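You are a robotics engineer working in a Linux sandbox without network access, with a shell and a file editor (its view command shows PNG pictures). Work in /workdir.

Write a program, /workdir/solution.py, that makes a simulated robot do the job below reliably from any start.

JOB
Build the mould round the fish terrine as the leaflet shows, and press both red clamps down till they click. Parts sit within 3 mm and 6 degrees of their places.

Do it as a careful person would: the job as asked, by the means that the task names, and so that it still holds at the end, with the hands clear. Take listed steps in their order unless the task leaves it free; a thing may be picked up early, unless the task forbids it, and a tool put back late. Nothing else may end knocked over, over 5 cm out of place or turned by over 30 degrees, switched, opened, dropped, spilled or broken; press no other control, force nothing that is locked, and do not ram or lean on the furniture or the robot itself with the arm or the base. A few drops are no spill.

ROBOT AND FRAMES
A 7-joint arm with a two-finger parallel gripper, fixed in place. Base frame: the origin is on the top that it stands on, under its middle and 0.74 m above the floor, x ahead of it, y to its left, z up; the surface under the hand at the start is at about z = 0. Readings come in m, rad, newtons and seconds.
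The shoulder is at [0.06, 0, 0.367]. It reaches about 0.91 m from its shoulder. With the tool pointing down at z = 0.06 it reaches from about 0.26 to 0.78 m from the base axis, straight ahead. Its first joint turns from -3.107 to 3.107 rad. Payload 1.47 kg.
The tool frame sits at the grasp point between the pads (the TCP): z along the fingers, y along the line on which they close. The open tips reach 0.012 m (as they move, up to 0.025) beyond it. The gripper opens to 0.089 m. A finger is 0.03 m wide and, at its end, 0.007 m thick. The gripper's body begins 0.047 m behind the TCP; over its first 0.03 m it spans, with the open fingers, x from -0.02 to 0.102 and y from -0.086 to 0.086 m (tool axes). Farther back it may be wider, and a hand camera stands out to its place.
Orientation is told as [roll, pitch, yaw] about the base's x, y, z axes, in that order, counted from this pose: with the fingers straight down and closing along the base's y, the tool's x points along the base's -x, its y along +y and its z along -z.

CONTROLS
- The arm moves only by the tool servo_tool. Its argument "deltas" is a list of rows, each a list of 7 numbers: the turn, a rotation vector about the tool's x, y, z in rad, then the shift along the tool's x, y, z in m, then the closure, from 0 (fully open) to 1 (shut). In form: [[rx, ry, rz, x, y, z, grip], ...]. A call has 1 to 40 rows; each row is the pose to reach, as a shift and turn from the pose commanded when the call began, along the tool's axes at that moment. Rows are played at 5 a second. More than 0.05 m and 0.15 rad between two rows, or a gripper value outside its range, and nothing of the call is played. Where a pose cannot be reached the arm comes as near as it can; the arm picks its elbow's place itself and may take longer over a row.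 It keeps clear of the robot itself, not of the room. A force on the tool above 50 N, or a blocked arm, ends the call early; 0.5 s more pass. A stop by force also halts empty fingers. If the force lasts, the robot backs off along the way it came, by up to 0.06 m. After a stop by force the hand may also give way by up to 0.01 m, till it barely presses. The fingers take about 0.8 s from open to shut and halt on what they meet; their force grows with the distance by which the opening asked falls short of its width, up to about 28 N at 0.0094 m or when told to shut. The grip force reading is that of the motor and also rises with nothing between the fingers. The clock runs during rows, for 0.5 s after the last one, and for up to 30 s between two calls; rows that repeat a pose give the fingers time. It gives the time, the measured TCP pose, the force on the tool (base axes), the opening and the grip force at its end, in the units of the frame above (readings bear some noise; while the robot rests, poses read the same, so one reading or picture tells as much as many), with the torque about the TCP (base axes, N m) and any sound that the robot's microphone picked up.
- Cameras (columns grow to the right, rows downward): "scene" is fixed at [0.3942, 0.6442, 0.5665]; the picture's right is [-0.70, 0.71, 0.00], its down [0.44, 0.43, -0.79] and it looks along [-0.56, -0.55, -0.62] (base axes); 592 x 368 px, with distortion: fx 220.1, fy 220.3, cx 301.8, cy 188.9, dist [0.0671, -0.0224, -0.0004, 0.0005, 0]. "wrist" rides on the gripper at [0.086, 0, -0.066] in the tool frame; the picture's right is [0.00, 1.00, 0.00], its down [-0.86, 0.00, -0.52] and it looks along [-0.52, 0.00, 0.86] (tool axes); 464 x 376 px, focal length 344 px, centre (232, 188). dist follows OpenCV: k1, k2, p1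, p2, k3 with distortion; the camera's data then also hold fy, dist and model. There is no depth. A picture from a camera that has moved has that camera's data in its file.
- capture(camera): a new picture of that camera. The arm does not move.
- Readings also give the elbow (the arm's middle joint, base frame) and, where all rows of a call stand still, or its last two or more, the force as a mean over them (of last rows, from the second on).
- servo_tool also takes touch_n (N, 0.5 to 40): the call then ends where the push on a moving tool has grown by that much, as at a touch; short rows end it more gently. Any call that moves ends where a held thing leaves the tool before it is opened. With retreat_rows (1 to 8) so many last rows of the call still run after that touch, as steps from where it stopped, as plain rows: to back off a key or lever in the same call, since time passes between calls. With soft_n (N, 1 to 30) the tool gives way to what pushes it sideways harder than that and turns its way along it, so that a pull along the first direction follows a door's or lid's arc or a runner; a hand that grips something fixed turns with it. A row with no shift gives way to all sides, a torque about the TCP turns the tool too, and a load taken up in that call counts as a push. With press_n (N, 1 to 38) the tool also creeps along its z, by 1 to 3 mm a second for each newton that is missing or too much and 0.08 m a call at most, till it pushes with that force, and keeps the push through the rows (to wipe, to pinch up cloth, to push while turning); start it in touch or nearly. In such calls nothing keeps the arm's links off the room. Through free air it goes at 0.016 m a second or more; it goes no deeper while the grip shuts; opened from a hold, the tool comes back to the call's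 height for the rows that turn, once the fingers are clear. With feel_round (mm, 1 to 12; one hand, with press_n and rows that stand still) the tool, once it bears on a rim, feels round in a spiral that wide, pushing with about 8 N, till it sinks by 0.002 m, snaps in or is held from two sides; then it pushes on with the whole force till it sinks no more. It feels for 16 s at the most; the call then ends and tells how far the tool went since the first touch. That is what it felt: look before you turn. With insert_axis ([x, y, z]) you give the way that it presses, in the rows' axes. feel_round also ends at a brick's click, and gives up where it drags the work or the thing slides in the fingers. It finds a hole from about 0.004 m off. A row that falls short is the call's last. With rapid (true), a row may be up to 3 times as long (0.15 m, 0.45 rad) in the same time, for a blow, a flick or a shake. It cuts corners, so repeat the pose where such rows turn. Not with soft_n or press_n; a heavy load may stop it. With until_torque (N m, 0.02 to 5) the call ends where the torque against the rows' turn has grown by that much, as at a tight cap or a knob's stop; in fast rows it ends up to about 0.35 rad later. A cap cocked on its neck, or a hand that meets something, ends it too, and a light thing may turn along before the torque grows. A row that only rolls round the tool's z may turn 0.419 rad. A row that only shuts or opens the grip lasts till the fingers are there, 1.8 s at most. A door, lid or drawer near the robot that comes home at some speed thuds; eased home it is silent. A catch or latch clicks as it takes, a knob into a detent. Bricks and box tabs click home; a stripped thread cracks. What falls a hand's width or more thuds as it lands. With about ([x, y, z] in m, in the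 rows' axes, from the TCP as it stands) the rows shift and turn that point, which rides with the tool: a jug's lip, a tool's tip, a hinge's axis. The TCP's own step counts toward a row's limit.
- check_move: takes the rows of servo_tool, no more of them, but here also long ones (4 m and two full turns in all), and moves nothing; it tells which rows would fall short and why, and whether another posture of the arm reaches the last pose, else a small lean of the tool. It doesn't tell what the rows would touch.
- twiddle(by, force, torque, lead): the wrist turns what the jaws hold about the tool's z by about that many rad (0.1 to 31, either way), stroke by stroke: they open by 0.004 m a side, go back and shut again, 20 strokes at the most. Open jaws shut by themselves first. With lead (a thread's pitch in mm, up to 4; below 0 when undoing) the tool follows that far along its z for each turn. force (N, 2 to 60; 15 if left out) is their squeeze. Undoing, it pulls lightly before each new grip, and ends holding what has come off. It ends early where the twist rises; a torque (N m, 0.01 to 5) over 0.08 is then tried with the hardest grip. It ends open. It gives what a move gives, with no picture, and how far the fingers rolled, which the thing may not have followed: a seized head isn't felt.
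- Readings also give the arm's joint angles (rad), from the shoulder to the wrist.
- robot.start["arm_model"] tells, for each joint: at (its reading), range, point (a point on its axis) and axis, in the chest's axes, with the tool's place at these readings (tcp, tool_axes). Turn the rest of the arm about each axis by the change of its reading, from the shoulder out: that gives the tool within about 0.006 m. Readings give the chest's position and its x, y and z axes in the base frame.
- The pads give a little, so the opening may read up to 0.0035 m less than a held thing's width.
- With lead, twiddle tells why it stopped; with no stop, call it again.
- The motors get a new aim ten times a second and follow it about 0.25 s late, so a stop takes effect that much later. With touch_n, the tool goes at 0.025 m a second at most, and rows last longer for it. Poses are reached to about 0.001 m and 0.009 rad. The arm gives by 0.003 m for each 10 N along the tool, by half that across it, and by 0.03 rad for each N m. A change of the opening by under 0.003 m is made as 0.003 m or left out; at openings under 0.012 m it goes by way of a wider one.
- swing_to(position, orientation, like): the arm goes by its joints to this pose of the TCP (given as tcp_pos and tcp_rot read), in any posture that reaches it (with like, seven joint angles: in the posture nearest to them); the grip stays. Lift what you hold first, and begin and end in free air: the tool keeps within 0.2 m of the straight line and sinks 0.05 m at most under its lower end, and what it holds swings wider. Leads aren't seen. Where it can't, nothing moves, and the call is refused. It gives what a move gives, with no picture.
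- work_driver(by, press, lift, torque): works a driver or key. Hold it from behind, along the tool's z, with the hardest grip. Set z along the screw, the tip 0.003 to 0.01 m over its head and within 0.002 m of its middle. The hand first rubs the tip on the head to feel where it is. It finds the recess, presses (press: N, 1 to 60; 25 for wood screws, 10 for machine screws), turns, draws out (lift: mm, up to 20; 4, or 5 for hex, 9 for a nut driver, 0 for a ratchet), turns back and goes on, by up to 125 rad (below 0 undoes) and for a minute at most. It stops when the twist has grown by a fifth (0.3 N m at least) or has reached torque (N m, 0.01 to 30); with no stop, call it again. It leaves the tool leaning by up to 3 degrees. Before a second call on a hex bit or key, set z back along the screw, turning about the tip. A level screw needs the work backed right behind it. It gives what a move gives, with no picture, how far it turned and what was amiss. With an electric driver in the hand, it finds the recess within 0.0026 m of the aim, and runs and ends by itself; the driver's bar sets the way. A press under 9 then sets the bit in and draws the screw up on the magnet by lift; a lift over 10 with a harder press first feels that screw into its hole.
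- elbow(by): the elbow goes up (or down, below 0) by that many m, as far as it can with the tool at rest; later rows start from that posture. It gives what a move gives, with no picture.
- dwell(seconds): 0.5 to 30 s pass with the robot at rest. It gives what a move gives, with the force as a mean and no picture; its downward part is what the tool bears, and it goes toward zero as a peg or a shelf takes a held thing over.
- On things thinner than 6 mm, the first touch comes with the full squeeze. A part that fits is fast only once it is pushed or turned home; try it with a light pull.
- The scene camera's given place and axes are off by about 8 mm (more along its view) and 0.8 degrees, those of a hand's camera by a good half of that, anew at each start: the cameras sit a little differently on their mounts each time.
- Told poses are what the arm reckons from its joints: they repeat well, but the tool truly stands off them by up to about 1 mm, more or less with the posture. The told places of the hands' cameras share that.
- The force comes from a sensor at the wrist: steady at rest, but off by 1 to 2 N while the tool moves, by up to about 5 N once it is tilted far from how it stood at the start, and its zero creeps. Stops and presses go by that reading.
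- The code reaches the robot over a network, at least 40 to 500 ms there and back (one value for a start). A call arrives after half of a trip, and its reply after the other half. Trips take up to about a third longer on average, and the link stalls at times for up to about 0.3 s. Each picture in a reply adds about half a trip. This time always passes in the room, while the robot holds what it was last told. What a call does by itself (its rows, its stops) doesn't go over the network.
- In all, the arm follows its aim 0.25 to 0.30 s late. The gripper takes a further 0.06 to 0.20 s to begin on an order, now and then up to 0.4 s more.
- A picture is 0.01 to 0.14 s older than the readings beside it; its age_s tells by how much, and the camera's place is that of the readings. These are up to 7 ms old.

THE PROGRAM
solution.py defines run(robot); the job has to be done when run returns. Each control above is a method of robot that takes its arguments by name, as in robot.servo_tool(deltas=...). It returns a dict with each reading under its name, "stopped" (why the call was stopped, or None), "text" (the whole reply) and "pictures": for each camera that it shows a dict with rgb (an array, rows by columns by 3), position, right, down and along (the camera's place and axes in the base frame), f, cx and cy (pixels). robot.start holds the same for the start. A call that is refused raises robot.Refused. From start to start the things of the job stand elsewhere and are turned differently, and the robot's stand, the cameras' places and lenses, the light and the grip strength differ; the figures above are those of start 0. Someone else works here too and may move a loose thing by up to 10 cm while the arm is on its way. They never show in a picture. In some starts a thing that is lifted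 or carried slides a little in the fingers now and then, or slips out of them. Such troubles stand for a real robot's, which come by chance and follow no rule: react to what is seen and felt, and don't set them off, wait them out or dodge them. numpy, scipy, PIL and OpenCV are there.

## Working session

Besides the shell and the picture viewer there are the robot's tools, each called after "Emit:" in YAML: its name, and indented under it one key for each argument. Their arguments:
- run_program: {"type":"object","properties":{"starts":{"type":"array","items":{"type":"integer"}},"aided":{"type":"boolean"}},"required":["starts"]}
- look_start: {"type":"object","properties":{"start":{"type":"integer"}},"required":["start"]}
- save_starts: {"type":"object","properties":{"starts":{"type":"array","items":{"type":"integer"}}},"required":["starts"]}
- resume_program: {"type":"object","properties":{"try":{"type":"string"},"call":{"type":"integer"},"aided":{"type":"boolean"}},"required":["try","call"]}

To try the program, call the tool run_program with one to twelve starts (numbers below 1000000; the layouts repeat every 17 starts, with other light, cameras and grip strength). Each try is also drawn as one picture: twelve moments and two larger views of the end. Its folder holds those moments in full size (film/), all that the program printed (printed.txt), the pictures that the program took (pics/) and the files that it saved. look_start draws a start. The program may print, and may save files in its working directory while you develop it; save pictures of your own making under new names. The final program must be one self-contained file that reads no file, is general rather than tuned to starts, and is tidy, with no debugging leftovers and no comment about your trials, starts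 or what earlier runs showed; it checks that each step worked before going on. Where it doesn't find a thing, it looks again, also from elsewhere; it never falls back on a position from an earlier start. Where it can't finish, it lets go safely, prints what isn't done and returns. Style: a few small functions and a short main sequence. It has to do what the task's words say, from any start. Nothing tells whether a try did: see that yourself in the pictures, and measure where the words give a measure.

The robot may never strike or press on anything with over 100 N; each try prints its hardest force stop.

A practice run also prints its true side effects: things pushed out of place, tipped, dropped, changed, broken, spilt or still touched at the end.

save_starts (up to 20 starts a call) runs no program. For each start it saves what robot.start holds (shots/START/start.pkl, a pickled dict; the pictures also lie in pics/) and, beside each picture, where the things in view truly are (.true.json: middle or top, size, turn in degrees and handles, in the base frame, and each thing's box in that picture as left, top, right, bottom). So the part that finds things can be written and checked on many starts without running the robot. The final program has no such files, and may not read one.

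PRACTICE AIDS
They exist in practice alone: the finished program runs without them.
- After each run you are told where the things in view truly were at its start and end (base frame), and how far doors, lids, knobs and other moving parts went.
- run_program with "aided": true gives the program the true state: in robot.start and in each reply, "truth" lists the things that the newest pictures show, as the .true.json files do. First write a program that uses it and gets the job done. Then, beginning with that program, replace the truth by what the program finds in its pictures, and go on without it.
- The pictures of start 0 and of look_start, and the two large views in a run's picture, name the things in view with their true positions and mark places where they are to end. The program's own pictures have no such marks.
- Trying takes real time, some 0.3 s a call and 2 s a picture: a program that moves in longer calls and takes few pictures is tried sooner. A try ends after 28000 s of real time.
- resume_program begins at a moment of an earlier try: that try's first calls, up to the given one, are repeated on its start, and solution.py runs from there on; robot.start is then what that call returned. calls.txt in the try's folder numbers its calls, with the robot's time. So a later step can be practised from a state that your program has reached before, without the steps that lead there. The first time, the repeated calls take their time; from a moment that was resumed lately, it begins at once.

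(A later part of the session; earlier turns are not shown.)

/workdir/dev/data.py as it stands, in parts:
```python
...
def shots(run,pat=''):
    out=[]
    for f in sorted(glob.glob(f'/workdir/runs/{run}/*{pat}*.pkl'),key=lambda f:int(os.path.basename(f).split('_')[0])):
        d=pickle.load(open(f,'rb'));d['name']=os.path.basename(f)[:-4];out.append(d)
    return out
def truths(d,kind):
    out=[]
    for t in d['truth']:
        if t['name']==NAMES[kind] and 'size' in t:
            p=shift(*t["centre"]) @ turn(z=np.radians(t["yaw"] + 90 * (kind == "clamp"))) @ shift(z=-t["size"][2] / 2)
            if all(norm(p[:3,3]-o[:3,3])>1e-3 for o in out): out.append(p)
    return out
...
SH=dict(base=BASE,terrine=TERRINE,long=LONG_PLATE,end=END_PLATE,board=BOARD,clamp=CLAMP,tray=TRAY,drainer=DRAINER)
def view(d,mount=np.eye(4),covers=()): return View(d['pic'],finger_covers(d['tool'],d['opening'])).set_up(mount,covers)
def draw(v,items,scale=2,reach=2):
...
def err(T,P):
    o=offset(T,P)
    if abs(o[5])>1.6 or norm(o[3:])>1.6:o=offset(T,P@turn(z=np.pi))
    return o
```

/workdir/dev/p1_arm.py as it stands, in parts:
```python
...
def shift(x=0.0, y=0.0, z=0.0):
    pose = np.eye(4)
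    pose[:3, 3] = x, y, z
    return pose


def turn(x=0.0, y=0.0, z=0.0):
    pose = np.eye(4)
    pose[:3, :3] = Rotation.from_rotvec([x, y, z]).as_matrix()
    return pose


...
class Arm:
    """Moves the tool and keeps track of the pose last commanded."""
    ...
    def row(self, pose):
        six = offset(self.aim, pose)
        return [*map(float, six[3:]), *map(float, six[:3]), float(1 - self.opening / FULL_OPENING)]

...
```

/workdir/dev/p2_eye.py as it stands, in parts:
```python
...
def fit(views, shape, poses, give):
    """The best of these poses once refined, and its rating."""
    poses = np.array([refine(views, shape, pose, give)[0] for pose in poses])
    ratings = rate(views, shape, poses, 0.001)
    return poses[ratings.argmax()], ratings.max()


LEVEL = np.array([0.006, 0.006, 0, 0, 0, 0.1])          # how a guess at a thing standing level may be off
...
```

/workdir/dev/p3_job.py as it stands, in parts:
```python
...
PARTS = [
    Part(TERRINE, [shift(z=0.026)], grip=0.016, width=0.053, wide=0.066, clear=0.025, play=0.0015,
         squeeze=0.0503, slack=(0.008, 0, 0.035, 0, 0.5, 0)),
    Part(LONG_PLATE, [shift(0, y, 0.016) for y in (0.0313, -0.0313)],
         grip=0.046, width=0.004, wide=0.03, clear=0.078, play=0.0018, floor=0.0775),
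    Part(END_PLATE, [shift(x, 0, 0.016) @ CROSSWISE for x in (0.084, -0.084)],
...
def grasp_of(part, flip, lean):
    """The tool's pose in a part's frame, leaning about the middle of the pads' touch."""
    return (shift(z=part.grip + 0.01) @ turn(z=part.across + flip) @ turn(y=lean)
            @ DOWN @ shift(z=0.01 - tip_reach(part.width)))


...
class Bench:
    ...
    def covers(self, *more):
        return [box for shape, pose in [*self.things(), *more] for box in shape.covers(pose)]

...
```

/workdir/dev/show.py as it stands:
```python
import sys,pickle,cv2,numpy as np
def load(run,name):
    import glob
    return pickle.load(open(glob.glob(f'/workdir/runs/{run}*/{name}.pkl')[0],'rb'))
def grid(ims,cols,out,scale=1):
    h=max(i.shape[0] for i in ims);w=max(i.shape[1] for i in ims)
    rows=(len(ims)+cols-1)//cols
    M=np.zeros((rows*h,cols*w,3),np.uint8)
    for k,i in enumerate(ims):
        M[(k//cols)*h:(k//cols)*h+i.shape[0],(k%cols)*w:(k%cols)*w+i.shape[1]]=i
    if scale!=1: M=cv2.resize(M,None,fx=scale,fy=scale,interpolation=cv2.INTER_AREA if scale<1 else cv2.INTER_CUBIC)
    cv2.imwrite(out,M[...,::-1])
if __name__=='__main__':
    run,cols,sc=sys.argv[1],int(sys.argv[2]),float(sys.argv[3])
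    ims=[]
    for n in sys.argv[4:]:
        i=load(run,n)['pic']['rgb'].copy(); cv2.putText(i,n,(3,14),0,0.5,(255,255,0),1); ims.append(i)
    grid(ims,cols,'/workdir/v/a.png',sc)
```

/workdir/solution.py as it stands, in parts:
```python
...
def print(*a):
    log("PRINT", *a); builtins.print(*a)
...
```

Emit:
run_program:
  starts: [2,3]
  aided: true

```text
start 2: the program ran to its end; ended at 740 s after 403 calls; force stops 0; side effects: none; picture: runs/020_start2/film.png
truly, at the start (base frame, m): mould base middle [0.433, -0.172, 0.016], turned 174.0 degrees; long side plate middle [0.69, -0.293, 0.037], turned 180.0 degrees; end plate middle [0.748, -0.221, 0.037], turned 180.0 degrees; long side plate middle [0.69, -0.365, 0.037], turned 180.0 degrees; end plate middle [0.632, -0.221, 0.037], turned 180.0 degrees; fish terrine middle [0.156, -0.221, 0.029], turned -179.0 degrees; pressing board middle [0.157, -0.297, 0.022], turned -179.0 degrees; bridge clamp middle [0.158, -0.358, 0.051], turned -89.0 degrees; bridge clamp middle [0.159, -0.41, 0.051], turned -89.0 degrees; terrine tray middle [0.157, -0.309, 0.009], turned -179.0 degrees
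truly, at the end (base frame, m): mould base middle [0.433, -0.172, 0.016], turned 174.0 degrees; long side plate middle [0.429, -0.203, 0.049], turned 174.0 degrees; end plate middle [0.517, -0.181, 0.049], turned -96.0 degrees; long side plate middle [0.436, -0.141, 0.049], turned 174.0 degrees; end plate middle [0.349, -0.164, 0.049], turned -96.0 degrees; fish terrine middle [0.433, -0.173, 0.051], turned 174.0 degrees; pressing board middle [0.433, -0.172, 0.094], turned 174.0 degrees; bridge clamp middle [0.383, -0.167, 0.063], turned -6.0 degrees; bridge clamp middle [0.483, -0.178, 0.063], turned -6.0 degrees; plate drainer middle [0.69, -0.293, 0.01], turned -180.0 degrees; terrine mould leaflet middle [0.477, -0.568, 0.133], turned 179.0 degrees

start 3: the program ran to its end; ended at 164 s after 88 calls; force stops 0; side effects: none; picture: runs/020_start3/film.png
truly, at the start (base frame, m): mould base middle [0.213, 0.364, 0.016], turned 157.0 degrees; long side plate middle [0.259, 0.627, 0.037], turned -101.0 degrees; end plate middle [0.199, 0.697, 0.037], turned -101.0 degrees; long side plate middle [0.33, 0.613, 0.037], turned -101.0 degrees; end plate middle [0.178, 0.583, 0.037], turned -101.0 degrees; fish terrine middle [0.172, 0.107, 0.029], turned -89.0 degrees; pressing board middle [0.248, 0.108, 0.022], turned -89.0 degrees; bridge clamp middle [0.309, 0.109, 0.051], turned 1.0 degrees; bridge clamp middle [0.361, 0.109, 0.051], turned 1.0 degrees
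truly, at the end (base frame, m): mould base middle [0.213, 0.364, 0.016], turned 157.0 degrees; long side plate middle [0.259, 0.627, 0.037], turned -101.0 degrees; end plate middle [0.199, 0.697, 0.037], turned -101.0 degrees; long side plate middle [0.33, 0.613, 0.037], turned -101.0 degrees; end plate middle [0.178, 0.583, 0.037], turned -101.0 degrees; fish terrine middle [0.212, 0.109, 0.029], turned -91.0 degrees; pressing board middle [0.288, 0.107, 0.022], turned -91.0 degrees; bridge clamp middle [0.348, 0.106, 0.051], turned -1.0 degrees; bridge clamp middle [0.4, 0.105, 0.051], turned -1.0 degrees; terrine mould leaflet middle [0.533, 0.289, 0.133], turned -89.0 degrees; terrine tray middle [0.3, 0.107, 0.009], turned -91.0 degrees
Stopped: the terrine is out of reach. Not done: terrine, long plate, long plate, end plate, end plate, pressing board, clamp, clamp.
```

```bash
cd /workdir; grep -v "fit " runs/020_start2/log.txt | cut -c1-190; echo; cut -c1-170 runs/020_start3/log.txt | tail -12; tail -22 runs/020_start3/calls.txt | cut -c1-150
```

```text
[23|84s] mount [-0.0027 -0.0001 -0.0017  0.0046  0.0003 -0.0017] base [ 0.4325 -0.1716] 3.04
[23|92s]   ways [1.4 1.9 2.2] 1.7
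[26|108s] approach terrine (array([-0.3,  0.7, -0. ]), np.float64(0.3), 'tilt', np.float64(0.0), 0) lean -0.0 [-1.1 -0.1 -0.   3.  -0.   0.2 -1.2]
[26|112s]   move True {'touch_n': 4} [-0.0003  0.0002  0.0003] 0.066 None None
[26|118s] picked 0.0524
[27|122s]   in hand [-0.0078  0.0023  0.0008 -0.0022  0.1473 -0.0043] (array([-4.9,  2. , -0.1]), np.float64(0.3), 'tilt', np.float64(8.6), 0)
[27|122s]   base (array([ 0.5, -0.3, -0. ]), np.float64(0.2), 'tilt', np.float64(0.0), 0)
[28|126s]   in hand [-0.0084 -0.0017 -0.0021 -0.0061  0.1467 -0.0058] (array([-5. , -1.9, -2.7]), np.float64(0.1), 'tilt', np.float64(2.7), 6)
[28|126s]   base (array([ 0.5, -0.3, -0. ]), np.float64(0.2), 'tilt', np.float64(0.0), 0)
[28|130s]   move False {'touch_n': 3} [0.0001 0.0004 0.0019] 0.052 stopped in row 3: the force on the tool changed by as much as was aske None
[28|134s] put
[30|140s]   base (array([ 0.7,  0.2, -0. ]), np.float64(0.2), 'tilt', np.float64(0.0), 0)
[30|140s] !! NOT SEATED terrine [0.0052 0.0027 0.     0.     0.     0.0071] (array([-1.3, -0.1,  0. ]), np.float64(0.6), 'tilt', np.float64(0.0), 0)
[30|145s]   ways [0.7 0.7 0.9] 2.1
[33|161s] approach terrine (array([-1.2, -0.1,  0. ]), np.float64(0.3), 'tilt', np.float64(0.0), 0) lean -0.0 [-0.4  0.2  0.   2.5 -0.   0.4 -0.3]
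[33|164s]   move True {'touch_n': 4} [ 0.      0.0002 -0.0003] 0.0651 None None
[33|170s] picked 0.052
[34|171s]   in hand [-0.0081  0.0019  0.0012 -0.0137  0.1488  0.0032] (array([-5.3,  1.5, -0. ]), np.float64(0.3), 'tilt', np.float64(8.4), 0)
[34|171s]   base (array([ 0.7,  0.2, -0. ]), np.float64(0.2), 'tilt', np.float64(0.0), 0)
[35|175s]   in hand [-0.      0.0002 -0.0001 -0.0051 -0.0041  0.0037] (array([-0.9,  0.1, -0.7]), np.float64(0.4), 'tilt', np.float64(6.0), 6)
[35|175s]   base (array([ 0.7,  0.2, -0. ]), np.float64(0.2), 'tilt', np.float64(0.0), 0)
[35|179s]   move False {'touch_n': 3} [ 0.0002 -0.0001  0.0036] 0.052 stopped in row 3: the force on the tool changed by as much as was aske None
[35|183s] put
[37|189s]   base (array([ 0.6, -0.1, -0. ]), np.float64(0.2), 'tilt', np.float64(0.0), 0)
[37|189s] SEATED terrine [ 0.0004 -0.001   0.      0.      0.     -0.0003] (array([-0.3,  0.1,  0. ]), np.float64(0.2), 'tilt', np.float64(0.0), 0)
[37|195s]   ways [1.3 1.4 2.3] 1.7
[40|210s] approach long plate (array([-0.8, -0.2, -0. ]), np.float64(0.3), 'tilt', np.float64(0.0), 0) lean 0.15 [-0.4  0.9 -0.   1.3  0.1  0.8 -0.5]
[40|213s]   move True {'touch_n': 4} [ 0.      0.0002 -0.0005] 0.0299 None None
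[40|220s] picked 0.0039
[41|223s]   in hand [ 0.  0.  0. -0.  0. -0.] (array([-0.7,  0.1, -0.2]), np.float64(0.4), 'tilt', np.float64(0.2), 0)
[41|223s]   base (array([ 0.7,  0.1, -0. ]), np.float64(0.2), 'tilt', np.float64(0.0), 0)
[42|226s]   in hand [ 0.  0.  0. -0.  0. -0.] (array([-0.9,  0. , -0.2]), np.float64(0.4), 'tilt', np.float64(0.2), 0)
[42|226s]   base (array([ 0.8, -0. , -0. ]), np.float64(0.2), 'tilt', np.float64(0.0), 0)
[42|231s]   move True {'touch_n': 3} [-0.     -0.0003 -0.0004] 0.0039 None None
[42|235s] put
[44|241s]   base (array([ 0.7,  0.2, -0. ]), np.float64(0.2), 'tilt', np.float64(0.0), 0)
[44|241s] !! NOT SEATED long plate [ 0.0002  0.0028 -0.0004  0.0328 -0.0011  0.0018] (array([-0.7,  1.4, -0.4]), np.float64(0.3), 'tilt', np.float64(1.9), 0)
[44|246s]   ways [0.7 0.8 0.9] 2.1
[47|262s] approach long plate (array([-0.5,  0.4,  0. ]), np.float64(0.4), 'tilt', np.float64(0.0), 0) lean -0.0 [-0.4  0.2 -0.1  2.4  0.   0.5 -0.4]
[47|264s]   move True {'touch_n': 4} [-0.0003 -0.      0.0004] 0.0299 None None
[47|270s] picked 0.0039
[48|271s]   in hand [ 0.  0. -0. -0.  0. -0.] (array([-0.6,  0.2, -0.4]), np.float64(0.2), 'tilt', np.float64(0.1), 1)
[48|271s]   base (array([ 0.7, -0.1, -0. ]), np.float64(0.2), 'tilt', np.float64(0.0), 0)
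[49|274s]   in hand [ 0. -0. -0. -0.  0. -0.] (array([-0.9,  0.2,  0.2]), np.float64(0.2), 'tilt', np.float64(0.1), 1)
[49|274s]   base (array([ 0.5, -0.1, -0. ]), np.float64(0.2), 'tilt', np.float64(0.0), 0)
[49|280s]   move True {'touch_n': 3} [-0.0006  0.0003  0.0002] 0.0039 None None
[49|283s] put
[51|290s]   base (array([ 1. ,  0.2, -0. ]), np.float64(0.2), 'tilt', np.float64(0.0), 0)
[51|290s] SEATED long plate [0.0001 0.0004 0.     0.     0.     0.0029] (array([-1.,  0., -0.]), np.float64(0.4), 'tilt', np.float64(0.0), 0)
[51|295s]   ways [1.5 2.1 2.1] 2.2
[54|312s] approach long plate (array([-0.7, -0. ,  0. ]), np.float64(0.4), 'tilt', np.float64(0.0), 0) lean 0.15 [-0.6  1.1  0.   1.   0.1  0.9 -0.6]
[54|315s]   move True {'touch_n': 4} [-0.0003 -0.0001  0.0001] 0.0299 None None
[54|322s] picked 0.0039
[55|326s]   in hand [0. 0. 0. 0. 0. 0.] (array([-0.2, -0.1, -0.1]), np.float64(0.4), 'tilt', np.float64(0.3), 0)
[55|326s]   base (array([ 0.5, -0.1, -0. ]), np.float64(0.2), 'tilt', np.float64(0.0), 0)
[56|329s]   in hand [0. 0. 0. 0. 0. 0.] (array([-0.7, -0.4, -0.5]), np.float64(0.4), 'tilt', np.float64(0.3), 0)
[56|329s]   base (array([ 0.5, -0. , -0. ]), np.float64(0.2), 'tilt', np.float64(0.0), 0)
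[56|334s]   move True {'touch_n': 3} [-0.0007  0.0002 -0.0003] 0.0039 None None
[56|337s] put
[58|344s]   base (array([ 0.5, -0. , -0. ]), np.float64(0.1), 'tilt', np.float64(0.0), 0)
[58|344s] SEATED long plate [-0.0002 -0.0006  0.      0.      0.      0.0038] (array([-0.5, -0.4, -0. ]), np.float64(0.4), 'tilt', np.float64(0.0), 0)
[58|349s]   ways [1.3 1.3 1.4] 4.2
[61|366s] approach end plate (array([-1.1,  0.2, -0. ]), np.float64(0.6), 'tilt', np.float64(0.0), 0) lean -0.0 [-0.3  0.8 -0.1  1.6  0.1  0.8 -0.4]
[61|369s]   move True {'touch_n': 4} [-0.      0.0004  0.    ] 0.0299 None None
[61|376s] picked 0.0039
[62|380s]   in hand [ 0.  0.  0. -0. -0.  0.] (array([-0.9,  0.5, -0.1]), np.float64(-0.1), 'tilt', np.float64(0.2), 0)
[62|380s]   base (array([ 0.7, -0.5, -0. ]), np.float64(0.1), 'tilt', np.float64(0.0), 0)
[63|383s]   in hand [ 0.  0.  0.  0.  0. -0.] (array([-0.9,  0.1, -0.2]), np.float64(-0.1), 'tilt', np.float64(0.2), 0)
[63|383s]   base (array([ 0.6, -0.6, -0. ]), np.float64(0.2), 'tilt', np.float64(0.0), 0)
[63|388s]   move True {'touch_n': 3} [-0.0002  0.0001 -0.0001] 0.0039 None None
[63|392s] put
[65|398s]   base (array([ 0.6, -0.6, -0. ]), np.float64(0.1), 'tilt', np.float64(0.0), 0)
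[65|398s] !! NOT SEATED end plate [-0.0182  0.0001  0.      0.      0.      0.0086] (array([-17.9,   0.3,  -0. ]), np.float64(0.6), 'tilt', np.float64(0.0), 0)
[65|404s]   ways [0.9 0.9 1. ] 2.1
[68|419s] approach end plate (array([ 0.2,  0.8, -0. ]), np.float64(0.6), 'tilt', np.float64(0.0), 0) lean -0.0 [-0.4  0.  -0.1  2.7  0.   0.4 -2. ]
[68|421s]   move True {'touch_n': 4} [0.0001 0.0001 0.0004] 0.0299 None None
[68|427s] picked 0.0039
[69|428s]   in hand [ 0.  0.  0.  0. -0. -0.] (array([0.2, 0.7, 0.2]), np.float64(0.2), 'tilt', np.float64(0.2), 1)
[69|428s]   base (array([ 0.8, -0.4, -0. ]), np.float64(0.2), 'tilt', np.float64(0.0), 0)
[70|431s]   in hand [ 0.  0.  0.  0. -0. -0.] (array([ 0.1,  0.3, -0.2]), np.float64(0.2), 'tilt', np.float64(0.2), 0)
[70|431s]   base (array([ 0.6, -0.4, -0. ]), np.float64(0.2), 'tilt', np.float64(0.0), 0)
[70|437s]   move True {'touch_n': 3} [-0.0001 -0.0003  0.0002] 0.0039 None None
[70|440s] put
[72|447s]   base (array([ 0.5, -0.6, -0. ]), np.float64(0.2), 'tilt', np.float64(0.0), 0)
[72|447s] SEATED end plate [-0.0011 -0.0003  0.      0.      0.      0.0104] (array([ 0.1, -0.2,  0. ]), np.float64(0.8), 'tilt', np.float64(0.0), 0)
[72|452s]   ways [1.7 1.7 1.8] 3.8
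[75|471s] approach end plate (array([-0.4,  0. , -0. ]), np.float64(0.4), 'tilt', np.float64(0.0), 0) lean 0.15 [-0.3  1.1 -0.1  1.1  0.2  0.9 -0.4]
[75|474s]   move True {'touch_n': 4} [-0.0003 -0.0003 -0.0007] 0.0299 None None
[75|481s] picked 0.0039
[76|486s]   in hand [-0. -0.  0. -0.  0. -0.] (array([ 0.2,  0.4, -0. ]), np.float64(0.1), 'tilt', np.float64(0.2), 0)
[76|486s]   base (array([ 0.3,  0.4, -0. ]), np.float64(0.2), 'tilt', np.float64(0.0), 0)
[77|489s]   in hand [ 0. -0.  0.  0. -0.  0.] (array([ 0.1,  0.5, -0.3]), np.float64(-0.1), 'tilt', np.float64(0.2), 0)
[77|489s]   base (array([ 0.6,  0.6, -0. ]), np.float64(0.2), 'tilt', np.float64(0.0), 0)
[77|494s]   move True {'touch_n': 3} [ 0.0002 -0.0001 -0.0004] 0.0039 None None
[77|498s] put
[79|504s]   base (array([ 0.4,  0.5, -0. ]), np.float64(0.1), 'tilt', np.float64(0.0), 0)
[79|504s] SEATED end plate [ 0.0021 -0.0001  0.      0.      0.      0.0044] (array([ 2. ,  0.8, -0. ]), np.float64(0.4), 'tilt', np.float64(0.0), 0)
[79|509s]   ways [1.  1.3 1.7] 1.6
[82|528s] approach pressing board (array([-0.1, -0.1, -0. ]), np.float64(0.0), 'tilt', np.float64(0.0), 0) lean 0.15 [-0.7  0.7 -0.8  2.2 -2.4 -0.8 -0.5]
[82|531s]   move True {'touch_n': 4} [ 0.0002 -0.0001 -0.0002] 0.0449 None None
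[82|537s] picked 0.0237
[83|541s]   in hand [ 0.0012  0.0011  0.001   0.0275  0.0265 -0.0152] (array([ 1.6, -0.1,  1. ]), np.float64(-0.7), 'tilt', np.float64(2.1), 0)
[83|541s]   base (array([ 0.3,  0.1, -0. ]), np.float64(0.2), 'tilt', np.float64(0.0), 0)
[84|544s]   in hand [-0.0001  0.0006  0.0008  0.0081 -0.0026 -0.0034] (array([-0.7,  0. ,  0.8]), np.float64(0.6), 'tilt', np.float64(1.9), 2)
[84|544s]   base (array([ 0.4,  0.4, -0. ]), np.float64(0.1), 'tilt', np.float64(0.0), 0)
[84|548s]   move False {'touch_n': 3} [-0.0001  0.      0.0044] 0.0237 stopped in row 3: the force on the tool changed by as much as was aske None
[84|552s] put
[86|558s]   base (array([ 0.3, -0. , -0. ]), np.float64(0.1), 'tilt', np.float64(0.0), 0)
[86|558s] SEATED pressing board [ 0.0002 -0.0007  0.      0.      0.     -0.001 ] (array([-0.1, -0.6,  0. ]), np.float64(0.1), 'tilt', np.float64(0.0), 0)
[86|563s]   ways [1.2 1.3 1.3] 4.2
[89|583s] approach clamp (array([-0.1,  0.2, -1.4]), np.float64(0.2), 'tilt', np.float64(3.5), 3) lean -0.0 [-1.   0.  -0.3  2.7  0.   0.4 -1.3]
[89|586s]   move True {'touch_n': 4} [-0.0001  0.     -0.0004] 0.0352 None None
[89|592s] picked 0.014
[90|596s]   in hand [ 0.0002  0.0002 -0.0003 -0.0044  0.0002  0.0065] (array([ 0. ,  0.5, -2.2]), np.float64(0.5), 'tilt', np.float64(0.1), 0)
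[90|596s]   base (array([ 0.7, -0.4, -0. ]), np.float64(0.2), 'tilt', np.float64(0.0), 0)
[91|600s]   in hand [-0.0002  0.     -0.0004 -0.0032  0.0039  0.0045] (array([-0.3,  0.3, -1.6]), np.float64(0.3), 'tilt', np.float64(0.2), 0)
[91|600s]   base (array([ 0.7, -0.1, -0. ]), np.float64(0.2), 'tilt', np.float64(0.0), 0)
[91|604s]   move False {'touch_n': 3} [0.0004 0.0004 0.0003] 0.014 stopped in row 3: the force on the tool changed by as much as was aske None
[91|608s] put
[93|614s]   base (array([ 0.6, -0.4, -0. ]), np.float64(0.1), 'tilt', np.float64(0.0), 0)
[93|614s] SEATED clamp [-0.0001 -0.0008  0.      0.      0.      0.0126] (array([ 0.5, -0.5,  0.5]), np.float64(0.8), 'tilt', np.float64(0.0), 0)
[93|625s]   move False {'touch_n': 3} [ 0.0006 -0.0006  0.0036] 0.0 stopped in row 2: the force on the tool changed by as much as was aske None
[93|628s]   push 18 0.1093 snap
[93|634s]   ways [1.  1.1 1.1] 4.2
[96|653s] approach clamp (array([-0.7,  0.8, -1.4]), np.float64(0.2), 'tilt', np.float64(3.3), 4) lean -0.0 [-1.   0.2 -0.3  2.5  0.1  0.4 -1.4]
[96|656s]   move True {'touch_n': 4} [-0.0003 -0.0001 -0.0006] 0.0347 None None
[96|662s] picked 0.014
[97|667s]   in hand [ 0.0001 -0.0001 -0.0005 -0.0104  0.0027  0.0051] (array([-0.3,  1. , -1.8]), np.float64(0.1), 'tilt', np.float64(0.5), 1)
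[97|667s]   base (array([ 0.8,  0.3, -0. ]), np.float64(0.1), 'tilt', np.float64(0.0), 0)
[98|671s]   in hand [ 0.007  -0.0014 -0.0043 -0.0154 -0.0749  0.0145] (array([ 2.2, -0.5, -5.7]), np.float64(0.5), 'tilt', np.float64(4.3), 0)
[98|671s]   base (array([ 0.8,  0.5, -0. ]), np.float64(0.2), 'tilt', np.float64(0.0), 0)
[98|675s]   move False {'touch_n': 3} [-0.0004 -0.0009  0.0161] 0.014 stopped in row 2: the force on the tool changed by as much as was aske None
[99|679s]   in hand [ 0.0007  0.0004 -0.0004 -0.0021  0.0018  0.0073] (array([ 0.3,  0.4, -1.9]), np.float64(0.1), 'tilt', np.float64(4.1), 4)
[99|679s]   base (array([ 0.9,  0.1, -0. ]), np.float64(0.1), 'tilt', np.float64(0.0), 0)
[99|682s]   move False {'touch_n': 3} [0.0007 0.0001 0.0124] 0.014 stopped in row 2: the force on the tool changed by as much as was aske None
[100|686s]   in hand [ 0.0001  0.0003 -0.0003 -0.0011  0.0028  0.0088] (array([-0.2,  0.6, -2. ]), np.float64(0.6), 'tilt', np.float64(0.2), 0)
[100|686s]   base (array([ 0.7,  0.3, -0. ]), np.float64(0.2), 'tilt', np.float64(0.0), 0)
[100|690s]   move False {'touch_n': 3} [-0.0004  0.0008  0.0141] 0.014 stopped in row 2: the force on the tool changed by as much as was aske None
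[101|693s]   in hand [-0.0001  0.0002 -0.0002  0.0008  0.0055  0.0112] (array([-0.4,  0.8, -1.5]), np.float64(0.2), 'tilt', np.float64(0.2), 0)
[101|693s]   base (array([ 0.7,  0.3, -0. ]), np.float64(0.1), 'tilt', np.float64(0.0), 0)
[101|697s]   move False {'touch_n': 3} [-0.0004 -0.0001  0.0131] 0.014 stopped in row 2: the force on the tool changed by as much as was aske None
[102|701s]   in hand [ 0.0002  0.0004 -0.0003  0.0045  0.0015  0.0099] (array([-0.6,  0.5, -2.2]), np.float64(0.9), 'tilt', np.float64(0.5), 1)
[102|701s]   base (array([ 0.7,  0.3, -0. ]), np.float64(0.1), 'tilt', np.float64(0.0), 0)
[102|705s]   move False {'touch_n': 3} [ 0.0004 -0.0009  0.0128] 0.014 stopped in row 2: the force on the tool changed by as much as was aske None
[103|708s]   in hand [ 0.      0.0006 -0.0002  0.0046  0.0033  0.01  ] (array([-0.4,  0.1, -1.4]), np.float64(0.3), 'tilt', np.float64(0.4), 0)
[103|708s]   base (array([ 0.6,  0.4, -0. ]), np.float64(0.2), 'tilt', np.float64(0.0), 0)
[103|712s]   move True {'touch_n': 3} [0.0003 0.001  0.0002] 0.014 None None
[103|716s] put
[105|722s]   base (array([ 0.3,  0. , -0. ]), np.float64(0.2), 'tilt', np.float64(0.0), 0)
[105|722s] SEATED clamp [-0.0001 -0.0005  0.      0.      0.      0.0025] (array([-0.2,  0. ,  0.5]), np.float64(0.3), 'tilt', np.float64(0.0), 0)
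[105|734s]   move False {'touch_n': 3} [ 0.0002 -0.0006  0.0035] 0.0 stopped in row 2: the force on the tool changed by as much as was aske None
[105|737s]   push 18 0.1091 snap

[17|62s]     fit drainer 6 0.68 [0.2645 0.6261 0.    ] 1.363 0.0
[23|94s]     fit end plate 6 0.59 [0.1767 0.5854 0.004 ] 1.364 0.0
[23|94s]     fit end plate 6 0.55 [0.2005 0.6991 0.004 ] 1.366 0.0
[23|94s]     fit long plate 6 0.62 [0.3294 0.6127 0.004 ] 1.364 0.0
[23|94s]     fit long plate 6 0.57 [0.259  0.6276 0.004 ] 1.365 0.0
[23|94s] mount [ 0.0006  0.0049 -0.0026  0.0001 -0.0129  0.0161] base [0.2119 0.3651] 2.711
[23|103s]   ways [2.5 5.1 5.2] 4.2
[29|128s]     fit tray 6 0.47 [0.2566 0.1076 0.    ] 1.559 0.0
[29|143s]   move True {'touch_n': 5} [-0.0001 -0.0004  0.    ] 0.0237 None None
[29|151s] PULLED [ 0.044  -0.0005]
[29|158s]   ways [2.  2.2 2.6] 3.6
[29|158s] PRINT Stopped: the terrine is out of reach. Not done: terrine, long plate, long plate, end plate, end plate, pressing board, clamp, clamp.
67 132.3 s check_move
68 132.6 s check_move
69 132.9 s check_move
70 135.2 s servo_tool
71 136.6 s swing_to
72 139.3 s servo_tool
73 141.5 s servo_tool
74 143.4 s servo_tool
75 145.5 s servo_tool
76 148.7 s servo_tool
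77 150.8 s servo_tool
78 153.2 s servo_tool
79 155.7 s servo_tool
80 157.9 s servo_tool
81 161.8 s check_move
82 162.2 s check_move
83 162.5 s check_move
84 162.8 s check_move
85 163.2 s check_move
86 163.5 s check_move
87 163.9 s check_move
88 164.2 s check_move
```

```bash
cd /workdir; for r in 015_start3 015_start6 016_start13 017_start20 017_start6 017_start23; do echo $r $(grep -E "tray pull needed|^terrine cost" runs/$r/log.txt runs/$r/printed.txt 2>/dev/null | cut -d: -f2- | cut -c1-100 | head -3); done
cp solution.py /tmp/sol_dbg.py
cat dev/p1_arm.py dev/p2_eye.py dev/p3_job.py > solution.py; cat >> solution.py <<'E'

def run(robot):
    arm = Arm(robot); arm.opening = 0.066
    T = shift(0.212, 0.109, 0.004) @ turn(z=np.radians(-91))
    part = PARTS[0]
    for wide in (0.066, 0.061):
      arm.opening = wide
      for flip in (0, np.pi):
        for lean in (0, 0.15, -0.15, 0.3, -0.3):
            out = []
            for grip in (0.016, 0.021, 0.026, 0.031):
                part.grip = grip
                text = robot.check_move(deltas=[arm.row(T @ grasp_of(part, flip, lean))])["text"]
                out.append(("ok" if "fall short" not in text else "other" if "another posture" in text else "-"))
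            print(wide, round(flip), lean, out)
    part.grip = 0.016
    print(robot.check_move(deltas=[arm.row(T @ grasp_of(part, 0, 0))])["text"])
E
```

```text
015_start3 tray pull needed 0.04 terrine cost 1.59 lean 0 q [ 1.6352 0.3298 -1.2043 2.3727 -2.6571 -0.7064 1.6397]
015_start6 tray pull needed 0.02 terrine cost 2.13 lean -0.3 q [-1.1425 -0.199 -0.0142 2.7279 0.3995 0.7702 0.872 ]
016_start13 tray pull needed 0.04 terrine cost 1.89 lean -0.15 q [-1.2258 -0.2816 0.2667 2.8078 0.3711 0.6544 1.1727]
017_start20
017_start6 tray pull needed 0.025 terrine cost 2.19 lean -0.3 q [-1.1367 -0.1998 -0.0163 2.7289 0.4 0.769 0.8752] tray pull needed 0.0
017_start23 tray pull needed 0.025 terrine cost 2.19 lean -0.3 q [-1.138 -0.2003 -0.0153 2.7284 0.3997 0.7698 0.8753]
```

Emit:
resume_program:
  try: "020_start3"
  call: 80

```text
start 3: the program ran to its end; ended at 184 s after 81 calls; force stops 0; side effects: none; picture: runs/021_start3/film.png
truly, at the start (base frame, m): mould base middle [0.213, 0.364, 0.016], turned 157.0 degrees; long side plate middle [0.259, 0.627, 0.037], turned -101.0 degrees; end plate middle [0.199, 0.697, 0.037], turned -101.0 degrees; long side plate middle [0.33, 0.613, 0.037], turned -101.0 degrees; end plate middle [0.178, 0.583, 0.037], turned -101.0 degrees; fish terrine middle [0.172, 0.107, 0.029], turned -89.0 degrees; pressing board middle [0.248, 0.108, 0.022], turned -89.0 degrees; bridge clamp middle [0.309, 0.109, 0.051], turned 1.0 degrees; bridge clamp middle [0.361, 0.109, 0.051], turned 1.0 degrees
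truly, at the end (base frame, m): mould base middle [0.213, 0.364, 0.016], turned 157.0 degrees; long side plate middle [0.259, 0.627, 0.037], turned -101.0 degrees; end plate middle [0.199, 0.697, 0.037], turned -101.0 degrees; long side plate middle [0.33, 0.613, 0.037], turned -101.0 degrees; end plate middle [0.178, 0.583, 0.037], turned -101.0 degrees; fish terrine middle [0.212, 0.109, 0.029], turned -91.0 degrees; pressing board middle [0.288, 0.107, 0.022], turned -91.0 degrees; bridge clamp middle [0.348, 0.106, 0.051], turned -1.0 degrees; bridge clamp middle [0.4, 0.105, 0.051], turned -1.0 degrees; terrine mould leaflet middle [0.533, 0.289, 0.133], turned -89.0 degrees; terrine tray middle [0.3, 0.107, 0.009], turned -91.0 degrees
0.066 0 0 ['-', '-', '-', 'ok']
0.066 0 0.15 ['-', '-', '-', 'ok']
0.066 0 -0.15 ['-', '-', 'ok', 'ok']
0.066 0 0.3 ['-', '-', '-', 'ok']
0.066 0 -0.3 ['-', '-', '-', 'ok']
0.066 3 0 ['-', '-', 'ok', 'ok']
0.066 3 0.15 ['-', '-', 'ok', 'ok']
0.066 3 -0.15 ['-', '-', '-', 'ok']
0.066 3 0.3 ['-', '-', '-', 'ok']
0.066 3 -0.3 ['-', '-', '-', 'ok']
0.061 0 0 ['-', '-', '-', 'ok']
0.061 0 0.15 ['-', '-', '-', 'ok']
0.061 0 -0.15 ['-', '-', 'ok', 'ok']
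0.061 0 0.3 ['-', '-', '-', 'ok']
0.061 0 -0.3 ['-', '-', '-', 'ok']
0.061 3 0 ['-', '-', 'ok', 'ok']
0.061 3 0.15 ['-', '-', 'ok', 'ok']
0.061 3 -0.15 ['-', '-', '-', 'ok']
0.061 3 0.3 ['-', '-', '-', 'ok']
0.061 3 -0.3 ['-', '-', '-', 'ok']
would fall short: row 1 (row 1: the arm would meet the robot's body; short by 0.009 m and 0.052 rad; no clear posture reaches the last pose from here; it does with the tool turned by [0.0, 0.262, 0.0] rad about the base axes)
```

```bash
cd /workdir/dev; grep -E "^\[(44|65|27|28|34|35|98)\|" ../runs/020_start2/log.txt | grep fit; cat >> data.py <<'E'
BYNAME={s.name:s for s in SH.values()}
def dview(d,extra=(),things=True):
    return view(d,d['mount'],[b for n,p in d['things']*things for b in BYNAME[n].covers(p)]+list(extra))
def one(run,n): return shots(run,f'{n:02d}_')[0] if False else [d for d in shots(run) if int(d['name'].split('_')[0])==n][0]
def shot(run,n):
    f=glob.glob(f'/workdir/runs/{run}/{n:02d}_*.pkl')[0];d=pickle.load(open(f,'rb'));d['name']=os.path.basename(f)[:-4];return d
E
python - <<'E'
from data import *
r='020_start2';ims=[]
for ns,kind in (((64,65),'end'),((43,44),'long')):
    ds=[shot(r,n) for n in ns];vs=[dview(d) for d in ds]
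    T=max(truths(ds[1],kind),key=lambda T:T[2,3])
    P,sc=fit(vs,SH[kind],[T],LEVEL);print(sc,err(T,P))
    ims+=[draw(v,[(SH[kind],P)],2)[:560,130:800] for v in vs]
grid(ims,2,'../v/a.png',0.9)
E
```

```text
[27|122s]     fit terrine 1 0.5 [ 0.4247 -0.1682  0.1359] -0.1 0.15
[28|126s]     fit terrine 1 0.46 [ 0.4305 -0.1753  0.0516] -0.103 0.048
[34|171s]     fit terrine 1 0.49 [ 0.4243 -0.169   0.136 ] -0.099 0.147
[35|175s]     fit terrine 1 0.47 [ 0.4388 -0.1749  0.0544] -0.097 0.105
[44|241s]     fit long plate 2 0.36 [ 0.4294 -0.2026  0.016 ] 3.044 0.0
[44|241s]     fit long plate 2 0.49 [ 0.4296 -0.2005  0.0156] 3.043 0.033
[44|241s]     fit mould base 2 0.67 [ 0.4322 -0.1721  0.    ] 3.041 0.0
[65|398s]     fit end plate 2 0.53 [ 0.347  -0.1808  0.016 ] 1.477 0.0
[65|398s]     fit end plate 2 0.52 [ 0.3543 -0.1817  0.016 ] 1.474 0.113
[65|398s]     fit mould base 2 0.65 [ 0.4325 -0.1713  0.    ] 3.039 0.0
[98|671s]     fit clamp 1 0.35 [ 0.4834 -0.171   0.0441] 1.475 0.075
[98|671s]     fit mould base 1 0.33 [ 0.4322 -0.1724  0.    ] 3.04 0.0
0.49555829471704604 [ 0.0003 -0.0004  0.      0.      0.      0.0123]
0.3563332386463226 [ 0.0007 -0.0003  0.      0.      0.      0.0067]
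```

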